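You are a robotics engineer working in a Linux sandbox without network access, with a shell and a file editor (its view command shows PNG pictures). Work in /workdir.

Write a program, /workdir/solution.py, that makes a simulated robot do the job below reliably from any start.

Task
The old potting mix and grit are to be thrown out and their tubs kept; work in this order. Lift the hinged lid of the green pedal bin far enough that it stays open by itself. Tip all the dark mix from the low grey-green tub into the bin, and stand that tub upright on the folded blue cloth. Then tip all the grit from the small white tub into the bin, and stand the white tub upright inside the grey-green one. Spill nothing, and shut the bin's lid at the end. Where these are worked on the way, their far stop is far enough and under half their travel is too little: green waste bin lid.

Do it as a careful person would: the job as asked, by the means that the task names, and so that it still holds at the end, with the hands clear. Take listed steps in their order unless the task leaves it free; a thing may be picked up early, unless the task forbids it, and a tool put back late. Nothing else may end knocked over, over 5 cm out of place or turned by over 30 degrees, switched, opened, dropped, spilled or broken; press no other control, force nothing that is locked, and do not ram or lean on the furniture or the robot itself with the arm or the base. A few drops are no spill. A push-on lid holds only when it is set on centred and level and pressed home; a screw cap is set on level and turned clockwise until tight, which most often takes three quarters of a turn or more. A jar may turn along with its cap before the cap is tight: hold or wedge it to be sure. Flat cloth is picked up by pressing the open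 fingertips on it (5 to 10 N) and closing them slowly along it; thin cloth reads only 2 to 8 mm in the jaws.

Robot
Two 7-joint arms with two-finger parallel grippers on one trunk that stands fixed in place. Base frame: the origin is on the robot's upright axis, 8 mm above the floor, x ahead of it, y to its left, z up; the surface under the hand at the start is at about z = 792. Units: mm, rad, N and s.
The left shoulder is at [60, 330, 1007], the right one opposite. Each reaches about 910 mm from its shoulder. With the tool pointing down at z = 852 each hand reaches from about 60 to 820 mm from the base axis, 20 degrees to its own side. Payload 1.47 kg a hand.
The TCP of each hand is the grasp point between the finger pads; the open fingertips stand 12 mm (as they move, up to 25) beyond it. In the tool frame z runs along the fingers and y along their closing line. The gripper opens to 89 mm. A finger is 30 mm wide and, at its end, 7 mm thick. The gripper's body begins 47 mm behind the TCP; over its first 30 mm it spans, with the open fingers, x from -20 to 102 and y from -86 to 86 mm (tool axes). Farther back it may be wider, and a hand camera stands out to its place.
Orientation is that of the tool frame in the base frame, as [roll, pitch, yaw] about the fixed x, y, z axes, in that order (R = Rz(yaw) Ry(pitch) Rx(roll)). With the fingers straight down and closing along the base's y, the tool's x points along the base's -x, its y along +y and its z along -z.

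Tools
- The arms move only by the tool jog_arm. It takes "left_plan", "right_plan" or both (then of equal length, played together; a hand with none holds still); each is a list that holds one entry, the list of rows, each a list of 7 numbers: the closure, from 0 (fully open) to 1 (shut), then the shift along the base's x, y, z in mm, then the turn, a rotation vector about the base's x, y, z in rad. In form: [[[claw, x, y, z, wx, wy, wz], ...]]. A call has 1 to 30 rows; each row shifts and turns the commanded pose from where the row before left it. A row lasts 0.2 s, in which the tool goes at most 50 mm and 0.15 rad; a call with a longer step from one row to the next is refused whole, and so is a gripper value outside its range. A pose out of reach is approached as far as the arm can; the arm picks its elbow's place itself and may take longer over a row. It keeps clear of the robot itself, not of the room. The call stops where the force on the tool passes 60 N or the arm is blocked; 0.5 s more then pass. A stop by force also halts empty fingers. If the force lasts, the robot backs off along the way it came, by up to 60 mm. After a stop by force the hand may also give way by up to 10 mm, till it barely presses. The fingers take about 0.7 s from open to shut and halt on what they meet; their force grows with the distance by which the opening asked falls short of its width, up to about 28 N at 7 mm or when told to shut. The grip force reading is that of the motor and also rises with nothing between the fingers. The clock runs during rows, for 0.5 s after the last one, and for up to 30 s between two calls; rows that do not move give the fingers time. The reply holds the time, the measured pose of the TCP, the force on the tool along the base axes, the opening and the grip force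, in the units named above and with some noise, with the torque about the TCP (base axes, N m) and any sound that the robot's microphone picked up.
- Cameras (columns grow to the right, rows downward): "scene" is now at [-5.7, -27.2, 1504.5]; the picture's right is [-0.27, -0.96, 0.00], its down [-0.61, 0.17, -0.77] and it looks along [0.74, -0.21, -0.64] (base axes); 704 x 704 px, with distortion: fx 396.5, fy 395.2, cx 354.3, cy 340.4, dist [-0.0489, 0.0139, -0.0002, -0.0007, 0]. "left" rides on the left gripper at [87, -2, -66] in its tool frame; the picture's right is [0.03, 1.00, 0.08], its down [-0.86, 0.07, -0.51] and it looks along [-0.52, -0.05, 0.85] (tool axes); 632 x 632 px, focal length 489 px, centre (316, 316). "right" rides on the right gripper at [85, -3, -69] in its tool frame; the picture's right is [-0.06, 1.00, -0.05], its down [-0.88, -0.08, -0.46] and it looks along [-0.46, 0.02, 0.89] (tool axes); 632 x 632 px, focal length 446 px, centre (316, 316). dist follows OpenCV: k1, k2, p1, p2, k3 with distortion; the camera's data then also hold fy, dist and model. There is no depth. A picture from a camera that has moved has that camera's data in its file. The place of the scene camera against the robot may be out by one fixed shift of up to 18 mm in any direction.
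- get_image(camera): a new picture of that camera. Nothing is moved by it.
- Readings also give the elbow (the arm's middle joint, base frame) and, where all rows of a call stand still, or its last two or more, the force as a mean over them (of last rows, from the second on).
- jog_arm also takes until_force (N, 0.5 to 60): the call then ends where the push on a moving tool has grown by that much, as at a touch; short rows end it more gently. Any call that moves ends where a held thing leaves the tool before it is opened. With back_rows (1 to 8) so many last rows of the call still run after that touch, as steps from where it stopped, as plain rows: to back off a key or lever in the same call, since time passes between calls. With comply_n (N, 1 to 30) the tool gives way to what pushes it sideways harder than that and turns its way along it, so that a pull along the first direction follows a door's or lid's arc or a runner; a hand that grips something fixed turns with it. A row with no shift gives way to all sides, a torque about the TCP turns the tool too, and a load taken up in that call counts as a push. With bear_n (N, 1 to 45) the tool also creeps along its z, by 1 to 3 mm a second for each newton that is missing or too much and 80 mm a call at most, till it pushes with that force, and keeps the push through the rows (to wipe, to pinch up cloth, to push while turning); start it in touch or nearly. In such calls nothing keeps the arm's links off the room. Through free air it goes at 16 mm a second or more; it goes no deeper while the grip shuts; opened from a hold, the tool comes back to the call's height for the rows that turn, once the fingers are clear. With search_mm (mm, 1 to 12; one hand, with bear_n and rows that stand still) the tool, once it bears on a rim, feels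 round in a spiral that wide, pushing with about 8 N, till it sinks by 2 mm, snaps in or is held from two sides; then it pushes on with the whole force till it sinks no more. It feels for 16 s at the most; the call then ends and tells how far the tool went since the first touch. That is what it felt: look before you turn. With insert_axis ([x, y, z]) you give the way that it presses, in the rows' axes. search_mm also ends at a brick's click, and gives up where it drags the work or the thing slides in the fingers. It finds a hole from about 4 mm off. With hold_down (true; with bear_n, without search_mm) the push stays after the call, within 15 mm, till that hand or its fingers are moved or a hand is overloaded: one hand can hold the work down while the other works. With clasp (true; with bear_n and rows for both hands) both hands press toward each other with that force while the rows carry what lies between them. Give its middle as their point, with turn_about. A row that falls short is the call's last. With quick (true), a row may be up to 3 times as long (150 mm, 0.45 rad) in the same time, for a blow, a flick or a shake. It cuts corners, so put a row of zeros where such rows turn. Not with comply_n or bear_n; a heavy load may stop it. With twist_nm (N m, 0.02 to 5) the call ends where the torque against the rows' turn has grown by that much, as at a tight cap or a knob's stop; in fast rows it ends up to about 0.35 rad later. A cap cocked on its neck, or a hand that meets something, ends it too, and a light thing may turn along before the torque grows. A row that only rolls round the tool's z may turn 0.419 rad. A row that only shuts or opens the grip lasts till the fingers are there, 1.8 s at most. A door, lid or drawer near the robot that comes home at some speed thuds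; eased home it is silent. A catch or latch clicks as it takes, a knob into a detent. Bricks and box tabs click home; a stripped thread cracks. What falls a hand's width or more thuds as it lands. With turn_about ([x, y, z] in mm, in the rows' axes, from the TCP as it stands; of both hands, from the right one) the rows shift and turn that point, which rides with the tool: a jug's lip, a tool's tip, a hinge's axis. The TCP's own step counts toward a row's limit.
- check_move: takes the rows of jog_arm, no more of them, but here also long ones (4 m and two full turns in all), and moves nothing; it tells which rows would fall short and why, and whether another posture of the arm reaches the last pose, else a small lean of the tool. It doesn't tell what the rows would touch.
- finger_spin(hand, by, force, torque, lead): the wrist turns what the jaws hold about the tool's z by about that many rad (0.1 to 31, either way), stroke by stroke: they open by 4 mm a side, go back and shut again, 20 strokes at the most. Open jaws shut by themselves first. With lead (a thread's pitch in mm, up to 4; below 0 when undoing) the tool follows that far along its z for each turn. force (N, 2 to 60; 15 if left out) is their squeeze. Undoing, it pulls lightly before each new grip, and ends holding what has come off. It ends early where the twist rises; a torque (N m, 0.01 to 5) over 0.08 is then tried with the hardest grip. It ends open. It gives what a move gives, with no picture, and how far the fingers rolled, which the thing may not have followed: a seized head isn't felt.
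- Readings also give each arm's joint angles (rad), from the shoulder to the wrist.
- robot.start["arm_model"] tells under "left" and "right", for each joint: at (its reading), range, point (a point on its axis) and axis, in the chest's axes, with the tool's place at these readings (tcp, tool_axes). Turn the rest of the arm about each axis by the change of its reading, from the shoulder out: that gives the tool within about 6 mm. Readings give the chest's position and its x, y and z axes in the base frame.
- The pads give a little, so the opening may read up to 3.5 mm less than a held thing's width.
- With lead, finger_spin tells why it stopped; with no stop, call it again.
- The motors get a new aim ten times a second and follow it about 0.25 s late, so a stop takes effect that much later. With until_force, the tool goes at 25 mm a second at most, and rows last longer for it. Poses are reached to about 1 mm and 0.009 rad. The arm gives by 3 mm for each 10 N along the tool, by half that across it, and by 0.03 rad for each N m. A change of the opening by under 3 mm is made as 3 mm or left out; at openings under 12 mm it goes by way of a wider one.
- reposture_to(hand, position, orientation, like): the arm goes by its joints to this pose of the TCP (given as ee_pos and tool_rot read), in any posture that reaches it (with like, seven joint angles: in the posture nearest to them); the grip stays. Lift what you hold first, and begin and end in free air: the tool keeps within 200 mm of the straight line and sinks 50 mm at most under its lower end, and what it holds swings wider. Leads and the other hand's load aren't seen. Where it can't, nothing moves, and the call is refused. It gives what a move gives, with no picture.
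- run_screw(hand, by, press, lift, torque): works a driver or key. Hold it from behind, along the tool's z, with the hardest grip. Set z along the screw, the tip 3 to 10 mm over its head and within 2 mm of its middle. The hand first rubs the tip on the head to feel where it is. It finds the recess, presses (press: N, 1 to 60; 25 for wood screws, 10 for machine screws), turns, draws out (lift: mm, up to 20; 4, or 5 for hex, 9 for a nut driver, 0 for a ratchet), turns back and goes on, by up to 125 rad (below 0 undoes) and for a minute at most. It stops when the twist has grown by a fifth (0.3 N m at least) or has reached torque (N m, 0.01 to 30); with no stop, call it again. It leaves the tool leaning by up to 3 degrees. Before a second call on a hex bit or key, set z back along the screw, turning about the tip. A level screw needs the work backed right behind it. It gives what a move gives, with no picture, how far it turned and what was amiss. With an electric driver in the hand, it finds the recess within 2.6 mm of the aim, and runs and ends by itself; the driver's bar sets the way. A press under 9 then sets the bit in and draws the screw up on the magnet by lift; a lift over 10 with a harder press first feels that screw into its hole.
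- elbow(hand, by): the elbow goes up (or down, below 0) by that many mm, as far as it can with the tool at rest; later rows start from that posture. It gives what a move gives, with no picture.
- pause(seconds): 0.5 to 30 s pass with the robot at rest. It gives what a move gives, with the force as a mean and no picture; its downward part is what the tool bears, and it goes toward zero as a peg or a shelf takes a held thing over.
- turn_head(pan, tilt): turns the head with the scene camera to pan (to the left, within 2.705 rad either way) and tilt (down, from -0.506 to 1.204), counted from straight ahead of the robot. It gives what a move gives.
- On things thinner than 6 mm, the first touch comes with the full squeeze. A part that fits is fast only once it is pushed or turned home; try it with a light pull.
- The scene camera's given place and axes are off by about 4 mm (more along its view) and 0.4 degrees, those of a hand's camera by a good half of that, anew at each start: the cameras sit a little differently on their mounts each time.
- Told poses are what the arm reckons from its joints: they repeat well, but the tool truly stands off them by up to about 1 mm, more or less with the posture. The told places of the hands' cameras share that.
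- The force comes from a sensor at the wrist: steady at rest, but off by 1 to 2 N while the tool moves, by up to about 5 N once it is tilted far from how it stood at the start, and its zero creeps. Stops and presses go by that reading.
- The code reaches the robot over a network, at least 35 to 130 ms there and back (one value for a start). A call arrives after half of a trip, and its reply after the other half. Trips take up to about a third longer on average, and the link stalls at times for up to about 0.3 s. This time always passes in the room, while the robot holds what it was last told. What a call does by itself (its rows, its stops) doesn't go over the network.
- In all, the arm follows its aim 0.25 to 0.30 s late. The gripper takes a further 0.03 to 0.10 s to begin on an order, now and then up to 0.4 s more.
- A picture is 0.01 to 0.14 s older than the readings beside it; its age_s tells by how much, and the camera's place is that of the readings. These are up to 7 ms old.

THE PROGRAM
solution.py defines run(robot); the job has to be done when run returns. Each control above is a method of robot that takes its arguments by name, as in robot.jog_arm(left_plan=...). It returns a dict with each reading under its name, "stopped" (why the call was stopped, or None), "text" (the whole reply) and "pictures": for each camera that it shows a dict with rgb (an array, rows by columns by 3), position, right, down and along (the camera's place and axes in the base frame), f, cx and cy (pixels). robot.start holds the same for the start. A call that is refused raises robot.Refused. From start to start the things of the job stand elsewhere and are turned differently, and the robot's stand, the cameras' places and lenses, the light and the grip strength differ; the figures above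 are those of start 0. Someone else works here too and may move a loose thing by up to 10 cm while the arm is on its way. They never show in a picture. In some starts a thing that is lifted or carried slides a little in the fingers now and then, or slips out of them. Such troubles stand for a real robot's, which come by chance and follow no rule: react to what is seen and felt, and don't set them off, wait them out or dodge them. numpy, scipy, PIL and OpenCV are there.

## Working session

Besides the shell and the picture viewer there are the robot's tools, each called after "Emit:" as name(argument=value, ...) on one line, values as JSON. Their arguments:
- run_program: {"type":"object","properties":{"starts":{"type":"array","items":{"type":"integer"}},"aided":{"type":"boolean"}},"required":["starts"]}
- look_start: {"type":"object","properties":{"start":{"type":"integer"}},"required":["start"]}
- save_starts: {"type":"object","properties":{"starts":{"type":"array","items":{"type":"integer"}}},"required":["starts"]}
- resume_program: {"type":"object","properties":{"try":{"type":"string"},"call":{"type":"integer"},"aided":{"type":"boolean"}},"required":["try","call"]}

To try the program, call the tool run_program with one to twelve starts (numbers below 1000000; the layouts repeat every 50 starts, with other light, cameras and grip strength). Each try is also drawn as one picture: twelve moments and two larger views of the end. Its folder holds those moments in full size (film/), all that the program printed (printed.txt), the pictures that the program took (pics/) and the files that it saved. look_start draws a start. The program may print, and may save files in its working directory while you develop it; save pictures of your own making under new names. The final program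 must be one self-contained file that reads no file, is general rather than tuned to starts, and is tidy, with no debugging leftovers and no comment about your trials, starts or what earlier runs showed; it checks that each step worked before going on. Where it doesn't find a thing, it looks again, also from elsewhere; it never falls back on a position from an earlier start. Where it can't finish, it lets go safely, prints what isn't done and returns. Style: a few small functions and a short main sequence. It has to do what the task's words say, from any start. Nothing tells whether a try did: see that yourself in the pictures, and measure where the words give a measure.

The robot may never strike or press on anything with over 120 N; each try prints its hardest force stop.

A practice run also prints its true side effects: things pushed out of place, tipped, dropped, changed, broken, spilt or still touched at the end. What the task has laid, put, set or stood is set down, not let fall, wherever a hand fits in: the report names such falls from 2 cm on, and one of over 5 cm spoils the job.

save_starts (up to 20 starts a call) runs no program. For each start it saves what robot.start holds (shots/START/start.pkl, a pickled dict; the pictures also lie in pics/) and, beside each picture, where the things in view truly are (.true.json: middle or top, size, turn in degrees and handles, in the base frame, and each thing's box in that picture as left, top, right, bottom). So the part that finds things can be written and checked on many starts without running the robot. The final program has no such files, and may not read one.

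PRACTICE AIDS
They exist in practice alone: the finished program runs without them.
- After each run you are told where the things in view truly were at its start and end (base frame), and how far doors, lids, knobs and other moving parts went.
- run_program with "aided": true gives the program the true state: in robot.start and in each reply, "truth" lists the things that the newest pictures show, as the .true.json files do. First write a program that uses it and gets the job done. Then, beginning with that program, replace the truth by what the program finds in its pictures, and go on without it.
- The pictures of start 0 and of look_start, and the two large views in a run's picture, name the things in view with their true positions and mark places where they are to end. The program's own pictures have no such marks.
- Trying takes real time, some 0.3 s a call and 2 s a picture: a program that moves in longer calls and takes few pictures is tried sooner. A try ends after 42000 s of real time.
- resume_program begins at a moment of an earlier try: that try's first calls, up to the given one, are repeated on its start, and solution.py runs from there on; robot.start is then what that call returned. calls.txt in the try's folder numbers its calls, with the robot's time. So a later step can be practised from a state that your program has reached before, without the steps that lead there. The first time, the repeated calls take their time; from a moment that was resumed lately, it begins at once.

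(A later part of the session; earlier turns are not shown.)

Emit:
run_program(starts=[25,26,27,28,29,31,32,33,34,35,36,37], aided=true)

```text
start 25: the program ran to its end; ended at 524 s after 365 calls; force stops 0; side effects: none; picture: runs/012_start25/film.png
truly, at the start (base frame, mm): green waste bin lid middle [575.0, -9.0, 1172.0], turned to -0.0 degrees (shut 0.0, open 94.0); tub of potting mix middle [724.0, -327.0, 840.0], turned 90.0 degrees; green waste bin middle [576.0, -9.0, 981.0], turned -95.0 degrees; folded cleaning cloth middle [499.0, -323.0, 818.0]; tub of grit middle [376.0, 130.0, 846.0], turned 177.0 degrees; soil tub top [724.0, -327.0, 813.0], turned 90.0 degrees
truly, at the end (base frame, mm): green waste bin lid middle [723.0, -22.0, 1283.0], turned to 94.0 degrees (shut 0.0, open 94.0); tub of potting mix middle [724.0, -327.0, 840.0], turned 90.0 degrees; green waste bin middle [576.0, -9.0, 981.0], turned -95.0 degrees; folded cleaning cloth middle [499.0, -323.0, 818.0]; tub of grit middle [376.0, 130.0, 846.0], turned 177.0 degrees
truly, parts that move: green waste bin lid turns from 0 (shut) to 94 (open) degrees: -0 at the start, -0 to 94 on the way, 94 at the end; green waste bin pedal turns from 0 (shut) to 6 (open) degrees: -0 at the start, -0 to -0 on the way, -0 at the end
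Trouble: the blue cloth is not in sight
Trouble: the blue cloth is not in sight
Trouble: the blue cloth is not in sight
Trouble: the blue cloth is not in sight
Trouble: the blue cloth is not in sight
Trouble: the blue cloth is not in sight
Trouble: the blue cloth is not in sight
Trouble: the blue cloth is not in sight
Not done: tip out the grey-green tub and stand it on the cloth; tip out the white tub and stand it in the grey-green one; shut the bin
bin=7.8 yaw=0.89 lid=2.58 grey=3.91 whit=5.12

start 26: the program ran to its end; ended at 382 s after 236 calls; force stops 0; side effects: none; picture: runs/012_start26/film.png
truly, at the start (base frame, mm): green waste bin lid middle [623.0, 110.0, 1157.0], turned to -0.0 degrees (shut 0.0, open 94.0); tub of potting mix middle [822.0, -254.0, 825.0], turned 127.0 degrees; green waste bin middle [624.0, 110.0, 966.0], turned -94.0 degrees; folded cleaning cloth middle [526.0, -188.0, 803.0]; tub of grit middle [399.0, 434.0, 832.0], turned 161.0 degrees
truly, at the end (base frame, mm): green waste bin lid middle [623.0, 113.0, 1157.0], turned to -0.0 degrees (shut 0.0, open 94.0); tub of potting mix middle [528.0, -183.0, 839.0], turned 123.0 degrees; green waste bin middle [624.0, 113.0, 966.0], turned -94.0 degrees; folded cleaning cloth middle [526.0, -188.0, 802.0]; tub of grit middle [538.0, -184.0, 849.0], turned 126.0 degrees; soil tub top [528.0, -183.0, 812.0], turned 123.0 degrees
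truly, parts that move: green waste bin lid turns from 0 (shut) to 94 (open) degrees: -0 at the start, -0 to 94 on the way, -0 at the end; green waste bin pedal turns from 0 (shut) to 6 (open) degrees: -0 at the start, -0 to -0 on the way, -0 at the end
Done.
bin=4.73 yaw=0.66 lid=1.02 blue=2.1 whit=4.78 grey=5.93 -still=-0.71 follow=4.9 pours=2

start 27: the program ran to its end; ended at 315 s after 199 calls; force stops 0; side effects: none; picture: runs/012_start27/film.png
truly, at the start (base frame, mm): green waste bin lid middle [626.0, 49.0, 1167.0], turned to -0.0 degrees (shut 0.0, open 94.0); tub of potting mix middle [806.0, -277.0, 835.0], turned -131.0 degrees; green waste bin middle [627.0, 49.0, 976.0], turned -86.0 degrees; folded cleaning cloth middle [504.0, -428.0, 813.0]; tub of grit middle [436.0, 382.0, 841.0], turned -142.0 degrees
truly, at the end (base frame, mm): green waste bin lid middle [629.0, 46.0, 1167.0], turned to -0.0 degrees (shut 0.0, open 94.0); tub of potting mix middle [512.0, -434.0, 848.0], turned -150.0 degrees; green waste bin middle [630.0, 46.0, 976.0], turned -87.0 degrees; folded cleaning cloth middle [504.0, -428.0, 811.0]; tub of grit middle [517.0, -443.0, 859.0], turned 142.0 degrees; soil tub top [512.0, -435.0, 821.0], turned -150.0 degrees
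truly, parts that move: green waste bin lid turns from 0 (shut) to 94 (open) degrees: -0 at the start, -0 to 94 on the way, -0 at the end; green waste bin pedal turns from 0 (shut) to 6 (open) degrees: -0 at the start, -0 to -0 on the way, -0 at the end
Done.
bin=2.66 yaw=0.28 lid=1.09 blue=6.76 whit=4.41 grey=3.97 -still=-0.75 follow=1.8 pours=1

start 28: the program ran to its end; ended at 477 s after 299 calls; force stops 0; side effects: none; picture: runs/012_start28/film.png
truly, at the start (base frame, mm): green waste bin lid middle [618.0, 7.0, 1153.0], turned to -0.0 degrees (shut 0.0, open 94.0); tub of potting mix middle [707.0, -368.0, 821.0], turned -104.0 degrees; green waste bin middle [619.0, 7.0, 963.0], turned -108.0 degrees; folded cleaning cloth middle [451.0, -437.0, 800.0]; tub of grit middle [510.0, 251.0, 828.0], turned 45.0 degrees; soil tub top [707.0, -368.0, 794.0], turned -104.0 degrees
truly, at the end (base frame, mm): green waste bin lid middle [620.0, 8.0, 1153.0], turned to -0.0 degrees (shut 0.0, open 94.0); tub of potting mix middle [459.0, -442.0, 835.0], turned -113.0 degrees; green waste bin middle [621.0, 8.0, 963.0], turned -108.0 degrees; folded cleaning cloth middle [451.0, -437.0, 798.0]; tub of grit middle [458.0, -445.0, 845.0], turned -29.0 degrees; soil tub top [459.0, -442.0, 808.0], turned -113.0 degrees
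truly, parts that move: green waste bin lid turns from 0 (shut) to 94 (open) degrees: -0 at the start, -0 to 94 on the way, -0 at the end; green waste bin pedal turns from 0 (shut) to 6 (open) degrees: -0 at the start, -0 to -0 on the way, -0 at the end
Trouble: the white tub is no longer where it was seen
Done.
bin=2.72 yaw=0.57 lid=1.58 blue=4.43 whit=3.72 grey=3.87 -still=-0.51 follow=1.86 pours=2

start 29: the program ran to its end; ended at 357 s after 217 calls; force stops 0; side effects: none; picture: runs/012_start29/film.png
truly, at the start (base frame, mm): green waste bin lid middle [616.0, 24.0, 1164.0], turned to -0.0 degrees (shut 0.0, open 94.0); tub of potting mix middle [706.0, -263.0, 832.0], turned -29.0 degrees; green waste bin middle [617.0, 24.0, 973.0], turned -108.0 degrees; folded cleaning cloth middle [575.0, -478.0, 810.0]; tub of grit middle [505.0, 411.0, 838.0], turned -131.0 degrees; soil tub top [706.0, -263.0, 805.0], turned -29.0 degrees
truly, at the end (base frame, mm): green waste bin lid middle [615.0, 25.0, 1164.0], turned to -0.0 degrees (shut 0.0, open 94.0); tub of potting mix middle [574.0, -478.0, 845.0], turned -55.0 degrees; green waste bin middle [616.0, 25.0, 973.0], turned -108.0 degrees; folded cleaning cloth middle [575.0, -478.0, 808.0]; tub of grit middle [573.0, -482.0, 856.0], turned 138.0 degrees; soil tub top [574.0, -478.0, 818.0], turned -55.0 degrees
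truly, parts that move: green waste bin lid turns from 0 (shut) to 94 (open) degrees: -0 at the start, -0 to 94 on the way, -0 at the end; green waste bin pedal turns from 0 (shut) to 6 (open) degrees: -0 at the start, -0 to -0 on the way, -0 at the end
Done.
bin=6.71 yaw=1.18 lid=3.1 blue=7.06 grey=2.9 whit=3.96 -still=-0.73 follow=3.78 pours=2

start 31: the program ran to its end; ended at 354 s after 217 calls; force stops 0; side effects: none; picture: runs/012_start31/film.png
truly, at the start (base frame, mm): green waste bin lid middle [610.0, 133.0, 1170.0], turned to -0.0 degrees (shut 0.0, open 94.0); tub of potting mix middle [708.0, -179.0, 838.0], turned 57.0 degrees; green waste bin middle [611.0, 133.0, 979.0], turned -64.0 degrees; folded cleaning cloth middle [475.0, -195.0, 816.0]; tub of grit middle [508.0, 493.0, 844.0], turned -95.0 degrees; soil tub top [708.0, -179.0, 811.0], turned 57.0 degrees
truly, at the end (base frame, mm): green waste bin lid middle [611.0, 133.0, 1170.0], turned to -0.0 degrees (shut 0.0, open 94.0); tub of potting mix middle [476.0, -194.0, 851.0], turned 54.0 degrees; green waste bin middle [612.0, 133.0, 979.0], turned -65.0 degrees; folded cleaning cloth middle [475.0, -195.0, 814.0]; tub of grit middle [479.0, -196.0, 862.0], turned -153.0 degrees; soil tub top [476.0, -194.0, 824.0], turned 54.0 degrees
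truly, parts that move: green waste bin lid turns from 0 (shut) to 94 (open) degrees: -0 at the start, -0 to 94 on the way, -0 at the end; green waste bin pedal turns from 0 (shut) to 6 (open) degrees: -0 at the start, -0 to -0 on the way, -0 at the end
Done.
bin=2.2 yaw=0.56 lid=0.44 blue=4.36 grey=2.14 whit=2.42 -still=-0.71 follow=1.7 pours=2

start 32: the program ran to its end; ended at 300 s after 179 calls; force stops 0; side effects: none; picture: runs/012_start32/film.png
truly, at the start (base frame, mm): green waste bin lid middle [582.0, 2.0, 1160.0], turned to -0.0 degrees (shut 0.0, open 94.0); tub of potting mix middle [637.0, -273.0, 828.0], turned -94.0 degrees; green waste bin middle [583.0, 2.0, 969.0], turned -106.0 degrees; folded cleaning cloth middle [393.0, -419.0, 806.0]; tub of grit middle [414.0, 331.0, 834.0], turned -164.0 degrees; soil tub top [637.0, -273.0, 801.0], turned -94.0 degrees
truly, at the end (base frame, mm): green waste bin lid middle [583.0, 4.0, 1160.0], turned to -0.0 degrees (shut 0.0, open 94.0); tub of potting mix middle [396.0, -408.0, 842.0], turned -90.0 degrees; green waste bin middle [584.0, 3.0, 969.0], turned -105.0 degrees; folded cleaning cloth middle [393.0, -419.0, 805.0]; tub of grit middle [399.0, -406.0, 853.0], turned 113.0 degrees; soil tub top [397.0, -409.0, 815.0], turned -90.0 degrees
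truly, parts that move: green waste bin lid turns from 0 (shut) to 94 (open) degrees: -0 at the start, -0 to 94 on the way, -0 at the end; green waste bin pedal turns from 0 (shut) to 6 (open) degrees: -0 at the start, -0 to -0 on the way, -0 at the end
Done.
bin=4.62 yaw=0.88 lid=2.84 blue=8.2 grey=2.83 whit=4.81 -still=-0.79 follow=5.75 pours=1

start 33: the program ran to its end; ended at 387 s after 232 calls; force stops 0; side effects: none; picture: runs/012_start33/film.png
truly, at the start (base frame, mm): green waste bin lid middle [567.0, 47.0, 1165.0], turned to -0.0 degrees (shut 0.0, open 94.0); tub of potting mix middle [691.0, -271.0, 833.0], turned 95.0 degrees; green waste bin middle [568.0, 47.0, 974.0], turned -78.0 degrees; folded cleaning cloth middle [350.0, -399.0, 811.0]; tub of grit middle [477.0, 270.0, 839.0], turned -74.0 degrees; soil tub top [691.0, -271.0, 805.0], turned 95.0 degrees
truly, at the end (base frame, mm): green waste bin lid middle [567.0, 47.0, 1165.0], turned to -0.0 degrees (shut 0.0, open 94.0); tub of potting mix middle [361.0, -393.0, 846.0], turned 102.0 degrees; green waste bin middle [568.0, 47.0, 974.0], turned -79.0 degrees; folded cleaning cloth middle [350.0, -398.0, 809.0]; tub of grit middle [362.0, -396.0, 857.0], turned 162.0 degrees; soil tub top [361.0, -393.0, 819.0], turned 102.0 degrees
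truly, parts that move: green waste bin lid turns from 0 (shut) to 94 (open) degrees: -0 at the start, -0 to 94 on the way, -0 at the end; green waste bin pedal turns from 0 (shut) to 6 (open) degrees: -0 at the start, -0 to -0 on the way, -0 at the end
Done.
bin=3.82 yaw=0.86 lid=0.6 blue=9.65 grey=2.97 whit=2.69 -still=-0.72 follow=2.73 pours=2

start 34: the program ran to its end; ended at 354 s after 216 calls; force stops 0; side effects: none; picture: runs/012_start34/film.png
truly, at the start (base frame, mm): green waste bin lid middle [604.0, 97.0, 1167.0], turned to -0.0 degrees (shut 0.0, open 94.0); tub of potting mix middle [713.0, -246.0, 835.0], turned 39.0 degrees; green waste bin middle [605.0, 97.0, 977.0], turned -99.0 degrees; folded cleaning cloth middle [446.0, -367.0, 814.0]; tub of grit middle [420.0, 421.0, 842.0], turned 132.0 degrees; soil tub top [713.0, -246.0, 808.0], turned 39.0 degrees
truly, at the end (base frame, mm): green waste bin lid middle [604.0, 98.0, 1167.0], turned to -0.0 degrees (shut 0.0, open 94.0); tub of potting mix middle [450.0, -365.0, 849.0], turned 39.0 degrees; green waste bin middle [605.0, 97.0, 977.0], turned -99.0 degrees; folded cleaning cloth middle [446.0, -366.0, 812.0]; tub of grit middle [452.0, -368.0, 859.0], turned 37.0 degrees; soil tub top [450.0, -365.0, 821.0], turned 39.0 degrees
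truly, parts that move: green waste bin lid turns from 0 (shut) to 94 (open) degrees: -0 at the start, -0 to 94 on the way, -0 at the end; green waste bin pedal turns from 0 (shut) to 6 (open) degrees: -0 at the start, -0 to -0 on the way, -0 at the end
Done.
bin=3.35 yaw=0.73 lid=0.36 blue=3.8 grey=6.54 whit=2.88 -still=-0.72 follow=2.1 pours=2

start 35: the program ran to its end; ended at 345 s after 217 calls; force stops 0; side effects: none; picture: runs/012_start35/film.png
truly, at the start (base frame, mm): green waste bin lid middle [604.0, -50.0, 1171.0], turned to -0.0 degrees (shut 0.0, open 94.0); tub of potting mix middle [703.0, -390.0, 839.0], turned 125.0 degrees; green waste bin middle [605.0, -50.0, 980.0], turned -83.0 degrees; folded cleaning cloth middle [498.0, -390.0, 817.0]; tub of grit middle [579.0, 237.0, 845.0], turned 88.0 degrees; soil tub top [703.0, -390.0, 812.0], turned 125.0 degrees
truly, at the end (base frame, mm): green waste bin lid middle [607.0, -53.0, 1171.0], turned to -0.0 degrees (shut 0.0, open 94.0); tub of potting mix middle [502.0, -385.0, 852.0], turned 119.0 degrees; green waste bin middle [608.0, -53.0, 980.0], turned -85.0 degrees; folded cleaning cloth middle [498.0, -389.0, 816.0]; tub of grit middle [506.0, -388.0, 863.0], turned 26.0 degrees; soil tub top [502.0, -385.0, 825.0], turned 119.0 degrees
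truly, parts that move: green waste bin lid turns from 0 (shut) to 94 (open) degrees: -0 at the start, -0 to 94 on the way, -0 at the end; green waste bin pedal turns from 0 (shut) to 6 (open) degrees: -0 at the start, -0 to -0 on the way, -0 at the end
Done.
bin=4.26 yaw=0.84 lid=0.93 blue=5 grey=3.94 whit=5.43 -still=-0.7 follow=4.68 pours=2

start 36: the program ran to its end; ended at 305 s after 180 calls; force stops 0; side effects: none; picture: runs/012_start36/film.png
truly, at the start (base frame, mm): green waste bin lid middle [574.0, 77.0, 1153.0], turned to -0.0 degrees (shut 0.0, open 94.0); tub of potting mix middle [652.0, -234.0, 821.0], turned -167.0 degrees; green waste bin middle [575.0, 77.0, 963.0], turned -108.0 degrees; folded cleaning cloth middle [414.0, -313.0, 800.0]; tub of grit middle [504.0, 508.0, 828.0], turned -40.0 degrees; soil tub top [652.0, -234.0, 794.0], turned -167.0 degrees
truly, at the end (base frame, mm): green waste bin lid middle [575.0, 77.0, 1153.0], turned to -0.0 degrees (shut 0.0, open 94.0); tub of potting mix middle [421.0, -304.0, 837.0], turned -157.0 degrees; green waste bin middle [576.0, 77.0, 963.0], turned -107.0 degrees; folded cleaning cloth middle [414.0, -312.0, 799.0]; tub of grit middle [426.0, -310.0, 847.0], turned -151.0 degrees; soil tub top [422.0, -304.0, 810.0], turned -157.0 degrees
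truly, parts that move: green waste bin lid turns from 0 (shut) to 94 (open) degrees: -0 at the start, -0 to 94 on the way, -0 at the end; green waste bin pedal turns from 0 (shut) to 6 (open) degrees: -0 at the start, -0 to -0 on the way, -0 at the end
Done.
bin=5.12 yaw=0.41 lid=3.29 blue=2.24 grey=4.43 whit=4.93 -still=-0.78 follow=4.14 pours=1

start 37: the program ran to its end; ended at 347 s after 217 calls; force stops 0; side effects: none; picture: runs/012_start37/film.png
truly, at the start (base frame, mm): green waste bin lid middle [561.0, 68.0, 1169.0], turned to -0.0 degrees (shut 0.0, open 94.0); tub of potting mix middle [676.0, -277.0, 837.0], turned 35.0 degrees; green waste bin middle [562.0, 68.0, 978.0], turned -71.0 degrees; folded cleaning cloth middle [414.0, -327.0, 815.0]; tub of grit middle [351.0, 266.0, 843.0], turned 85.0 degrees; soil tub top [676.0, -277.0, 810.0], turned 35.0 degrees
truly, at the end (base frame, mm): green waste bin lid middle [561.0, 67.0, 1169.0], turned to -0.0 degrees (shut 0.0, open 94.0); tub of potting mix middle [418.0, -323.0, 851.0], turned 44.0 degrees; green waste bin middle [562.0, 67.0, 978.0], turned -71.0 degrees; folded cleaning cloth middle [414.0, -327.0, 814.0]; tub of grit middle [419.0, -329.0, 862.0], turned 27.0 degrees; soil tub top [419.0, -323.0, 824.0], turned 44.0 degrees
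truly, parts that move: green waste bin lid turns from 0 (shut) to 94 (open) degrees: -0 at the start, -0 to 94 on the way, -0 at the end; green waste bin pedal turns from 0 (shut) to 6 (open) degrees: -0 at the start, -0 to -0 on the way, -0 at the end
Done.
bin=2.39 yaw=0.72 lid=1.43 blue=3.76 grey=4.47 whit=2.66 -still=-0.76 follow=2.49 pours=2
```

```bash
cd /workdir/dev; cat build.sh; cat src/a_head.py src/b_see.py
```

```text
#!/bin/bash
cd /workdir/dev; cat src/a_head.py src/b_see.py src/c_act.py > main2.py
if [ "$1" = final ]; then cp main2.py ../solution.py; elif [ "$1" = dev ]; then cat main2.py harness2.py > ../solution.py; fi
"""Tips two tubs out into a pedal bin, nests them on the cloth and shuts the bin.

Lengths are in mm, angles in rad, forces in N, and places in the robot's base frame.
"""
from collections import namedtuple
from contextlib import suppress
from dataclasses import dataclass
from functools import partial

import cv2
import numpy as np
from scipy.ndimage import median_filter
from scipy.spatial.transform import Rotation

DEG = np.pi / 180
UP = np.array([0.0, 0.0, 1.0])
FLAT = np.array([1.0, 1.0, 0.0])

NOMINAL_BENCH = 792.0
BIN_RADIUS, BIN_HEIGHT = 125.0, 345.0
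LID_SHUT, LID_STAYS_OPEN = 5 * DEG, 80 * DEG
CLOTH_HEIGHT, TUB_FLOOR = 19.0, 4.0
MOST_ROUNDS, MOST_POURS = 8, 3

FULL_OPENING, FORK_OPENING, THINNEST_GRIP = 89.0, 58.0, 1.5
GRIP_DEPTH = 34.0
ARM_REACH = 640.0
FAST, SLOW, GENTLE = 36.0, 21.0, 14.0  # mm a row

# Points and directions in the tool frame.
WRIST = np.array([-76.0, 0.0, -247.0])
CAMERA, CAMERA_AXIS = np.array([86.0, 0.0, -67.0]), np.array([-0.48, 0.0, 0.88])
HAND_OUTLINE = np.array([[x, sign * y, z] for sign in (1, -1) for x, y, z in
                         [(0, 45, 12), (104, 18, -55), (104, 18, -90), (20, 72, -47), (-20, 72, -47), (40, 60, -110)]])
WRIST_OUTLINE = np.array([[x, sign * y, z] for sign in (1, -1) for x, y, z in
                          [(-70, 30, -110), (50, 50, -250), (-125, 50, -250)]])

Pose = namedtuple("Pose", "p R")
Load = namedtuple("Load", "tub grip origin")


class Trouble(Exception):
    """A step did not work as planned."""


# ---------------------------------------------------------------- geometry

def unit(v):
    return v / np.linalg.norm(v)


def span(v):
    return np.hypot(v[..., 0], v[..., 1])


def heading(angle):
    return np.stack([np.cos(angle), np.sin(angle), np.zeros_like(angle)], -1)


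def azimuth(v):
    return np.arctan2(v[..., 1], v[..., 0])


def grid(*axes):
    return np.stack(np.meshgrid(*axes), -1).reshape(-1, len(axes))


def turn(vector):
    return Rotation.from_rotvec(vector).as_matrix()


def turn_between(start, end):
    return Rotation.from_matrix(end @ start.T).as_rotvec()


def shifted(pose, by):
    return Pose(pose.p + by, pose.R)


def tool_axes(toward, lean):
    """Fingers that lean from straight down toward a bearing and close level, with the camera on top."""
    z = heading(toward) * np.sin(lean) - UP * np.cos(lean)
    x = heading(toward) * np.cos(lean) + UP * np.sin(lean)
    return np.column_stack([x, np.cross(z, x), z])


def lid_frame(mouth, yaw, angle):
    """The lid's middle and its directions: toward the tab, to the robot's right, and out of its top."""
    back, angle = heading(yaw), np.asarray(angle)[..., None]
    along, normal = UP * np.sin(angle) - back * np.cos(angle), UP * np.cos(angle) + back * np.sin(angle)
    return mouth + BIN_RADIUS * (back + along) + 4 * UP, along, np.cross(normal, along), normal


# ---------------------------------------------------------------- seeing

RING = heading(np.arange(0, 360, 5) * DEG)


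class Picture:
    """A camera picture that is read at points of the room."""

    def __init__(self, robot, name):
        self.name, self.camera = name, robot.get_image(camera=name)["pictures"][name]
        self.position = np.array(self.camera["position"], float)
        self.axes = np.array([self.camera[axis] for axis in ("right", "down", "along")])
        rgb = cv2.GaussianBlur(self.camera["rgb"].astype(np.float32), (0, 0), 1.0)
        r, g, b = cv2.split(rgb)
        self.tone = np.log(rgb + 12)
        self.green = np.clip(4 * (g - np.maximum(r, b)) / (g + 80), 0, 1)
        self.blue = np.minimum(b - r, 2 * (b - g)) / (b + 20)

    def read(self, layer, points):
        """The values of a layer where the points appear; NaN for points out of view."""
        cam = self.camera
        local = (points.reshape(-1, 3) - self.position) @ self.axes.T
        x, y = np.clip(local[:, :2] / np.maximum(local[:, 2:], 1), -1.6, 1.6).T
        k1, k2, p1, p2, k3 = cam.get("dist", np.zeros(5))
        r2 = x * x + y * y
        gain = 1 + r2 * (k1 + r2 * (k2 + r2 * k3)) + 2 * (p1 * y + p2 * x)
        columns = cam["cx"] + cam["f"] * (x * gain + p2 * r2)
        rows = cam["cy"] + cam.get("fy", cam["f"]) * (y * gain + p1 * r2)
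        maps = np.float32([columns, rows]).reshape(2, len(points), -1)
        values = cv2.remap(layer, *maps, cv2.INTER_LINEAR, borderValue=(np.nan,) * 3)
        return values.reshape(points.shape[:-1] + layer.shape[2:])

    def rise(self, layer, points, across):
        """How much a layer rises across the points; 0 out of view."""
        return np.nan_to_num(self.read(layer, points + across) - self.read(layer, points - across))

    def ground(self, height, pitch):
        """A square mesh of points at a height that about fills the picture."""
        distance = (height - self.position[2]) / self.axes[2, 2]
        half = min(0.7 * distance, 440)
        steps = np.arange(-half, half, pitch)
        return self.position + distance * self.axes[2] + grid(steps, steps, 0).reshape(len(steps), -1, 3)


def best_fit(score, guess, spread):
    """The parameters near a guess that score highest, found by narrowing a cloud of samples."""
    rng = np.random.default_rng(0)
    cloud = guess + rng.normal(size=(600, len(guess))) * spread
    for _ in range(9):
        elite = cloud[np.argsort(-score(cloud))[:20]]
        scatter = rng.normal(size=(120, 20)) @ (elite - elite.mean(0)) / np.sqrt(20)
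        cloud = np.vstack([elite[:5], elite[:5].mean(0) + scatter])
    return elite[0]


def green_edges(picture, edges, reach):
    return np.hstack([picture.rise(picture.green, points, reach * inward) for points, inward in edges]).mean(1)


def body_match(picture, states, reach):
    """How plainly green ends on the outline of the bin's body, for states (x, y, z, yaw, lid angle)."""
    mouth = states[:, None, :3]
    view = picture.position - mouth
    graze = np.arccos(np.minimum(121 / span(view), 1))
    front = heading(azimuth(view) + graze * np.linspace(-0.9, 0.9, 20))
    sides = heading(azimuth(view) + graze * np.tile([1, -1], 12))
    return green_edges(picture, [(mouth + 121 * front - 9.5 * UP, -UP),
                                 (mouth + 121 * front[:, ::2] - 316 * UP, 2 * UP),
                                 (mouth + 121 * sides - np.linspace(30, 290, 24)[:, None] * UP, -sides)], reach)


def lid_match(picture, states, reach):
    """The same for the outline of the lid and of its dark tab."""
    middle, along, right, normal = lid_frame(states[:, None, :3], states[:, 3:4], states[:, 4:5])
    around = np.linspace(25, 335, 40)[:, None] * DEG
    outward = np.cos(around) * along + np.sin(around) * right
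    flank, share = np.tile([1, -1], 4)[:, None] * right, np.linspace(-1, 1, 8)[:, None]
    return green_edges(picture, [(middle + 124 * outward - 1.5 * normal, -outward),
                                 (middle + (130 + 10 * share) * along + 36.5 * flank + 5 * normal, flank),
                                 (middle + 143 * along + 30 * share * right + 2 * normal, along),
                                 (middle + 122 * along + 30 * share * right + 5 * normal, -along)], reach)


@dataclass
class Bin:
    mouth: np.ndarray = None
    yaw: float = None
    lid_angle: float = None

    @property
    def foot(self):
        return self.mouth - BIN_HEIGHT * UP

    def lid(self, angle):
        return lid_frame(self.mouth, self.yaw, angle)

    def find(self, pictures):
        """Fit first the body and then the lid to the pictures; tell whether they show the bin."""
        def score(reach, *matches):
            return lambda states: np.mean([match(p, states, reach) for p in pictures for match in matches], 0)
        states = grid(np.arange(300, 950, 15), np.arange(-500, 500, 15), NOMINAL_BENCH + BIN_HEIGHT)
        mouth = best_fit(score(6, body_match), states[score(14, body_match)(states).argmax()], 18)
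        mouth = best_fit(score(3, body_match), mouth, 4)
        if score(5, body_match)(mouth[None])[0] < 0.3:
            return False
        states = grid(*mouth, np.arange(-75, 76, 2) * DEG, np.r_[0, 10:95:3] * DEG)
        state = states[score(5, lid_match)(states).argmax()]
        state = best_fit(score(3, body_match, lid_match), state, [4, 4, 4, 2 * DEG, DEG])
        self.mouth, self.yaw, self.lid_angle = state[:3], state[3], state[4]
        return True

    def follow(self, picture):
        """Take up a shift of the bin on the bench; tell whether it is seen with its mouth uncovered."""
        for reach, spread in ((12, 50), (4, 6)):
            self.mouth = best_fit(lambda mouths: body_match(picture, mouths, reach), self.mouth, spread * FLAT)
        covered = picture.read(picture.green, self.mouth + 70 * RING).mean() > 0.3
        return body_match(picture, self.mouth[None], 5)[0] > 0.25 and not covered


@dataclass
class Cloth:
    name: str
    top: np.ndarray = None
    view_distance = 480.0

    @property
    def seat(self):
        return self.top

    def sighting(self, picture, work):
        """Confidence and place of the cloth: the circle round a blue patch, of which a tub may hide the middle."""
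        mesh = picture.ground(work.bin.foot[2] + CLOTH_HEIGHT / 2, 2.0)
        blue = cv2.morphologyEx(np.uint8(picture.read(picture.blue, mesh) > 0.28), cv2.MORPH_OPEN, np.ones((3, 3)))
        if not blue.any():
            return -1.0, None
        points = mesh[blue > 0]
        densest = points[cv2.GaussianBlur(np.float32(blue), (0, 0), 25)[blue > 0].argmax()]
        middle, radius = cv2.minEnclosingCircle(np.float32(points[span(points - densest) < 230, :2]))
        return 1 - abs(radius - 119) / 16, np.array([*middle, work.bin.foot[2] + CLOTH_HEIGHT])


def rim_arcs(picture, tops, radius, reach):
    """How plainly an edge follows each of twelve arcs of level circles, from 0 to 1."""
    def contrast(change):
        return np.hypot(change.mean(-1), 4 * change.std(-1))
    inner, outer = (picture.read(picture.tone, tops[:, None] + each * RING).reshape(len(tops), 12, -1, 3)
                    for each in (radius - reach, radius + reach))
    across = contrast((inner - outer).mean(2))
    along = sum(contrast(np.diff(side, axis=2)).mean(2) for side in (inner, outer))
    return np.nan_to_num(across / (across + along + 0.1))


@dataclass
class Tub:
    name: str
    radius: float
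    height: float
    wall_bounds: list
    base: object
    top: np.ndarray = None
    pours: int = 0
    empty: bool = False
    view_distance = 270.0

    @property
    def seat(self):
        return self.top - (self.height - TUB_FLOOR) * UP

    def rims_near(self, picture, top):
        """Places round a point, and the arcs' scores there for rims of about this tub's size."""
        tops = top + grid(np.arange(-8, 9), np.arange(-8, 9), 0)
        return tops, np.array([rim_arcs(picture, tops, self.radius * scale, 2) for scale in np.linspace(0.94, 1.04, 7)])

    def wall_looks(self, picture, tops):
        """The far wall's lightness over the tub's inside and over the whole picture, and its green over red and blue."""
        far = heading(azimuth(tops - picture.position)[:, None] + np.linspace(-80, 80, 21) * DEG)
        wall = np.median(np.nan_to_num(picture.read(picture.tone, tops[:, None] + (self.radius - 3.5) * far)), 1)
        disc = self.radius * np.vstack([0.3 * RING[::4], 0.55 * RING[::2], 0.8 * RING[::2]])
        inside = np.nan_to_num(picture.read(picture.tone, tops[:, None] + disc).mean(2), nan=picture.tone.max())
        return np.column_stack([wall.mean(1) - np.percentile(inside, 15, axis=1), wall.mean(1) - np.median(picture.tone),
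                                wall[:, 1] - wall[:, 0], wall[:, 1] - wall[:, 2]])

    def sighting(self, picture, work):
        """Confidence and place of the best circle of this tub's size and colour."""
        tops = picture.ground(work.bin.foot[2] + self.height, 5.0).reshape(-1, 3)
        if work.cloth.top is not None:
            tops[span(tops - work.cloth.top) < 80, 2] += CLOTH_HEIGHT
        scores = rim_arcs(picture, tops, self.radius, 4).mean(1)
        likely = np.argsort(-scores)[:300]
        looks = self.wall_looks(picture, tops[likely])
        off_colour = np.abs(looks - np.clip(looks, *np.transpose(self.wall_bounds))).sum(1)
        best = np.argmax(scores[likely] - off_colour)
        tops, arcs = self.rims_near(picture, tops[likely[best]])
        scores = arcs.mean(2).max(0)
        return scores.max() - off_colour[best] - 0.54, tops[scores.argmax()]

    def still_there(self, picture):
        """Whether a picture from close by shows a quarter of the rim where it was."""
        return np.sort(self.rims_near(picture, self.top)[1])[..., -3:].mean(2).max() > 0.6

    def shows_grains(self, picture):
        """Whether a spot on the tub's floor stands out from the rest of its circle round the middle."""
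        floor = self.seat + np.arange(4, 0.8 * self.radius, 1.5)[:, None, None] * heading(np.arange(0, 360, 2) * DEG)
        tone = picture.read(picture.tone, floor)[..., 1]
        return np.nanmax(np.abs(tone - median_filter(tone, (1, 25), mode="wrap"))) > 0.27
```

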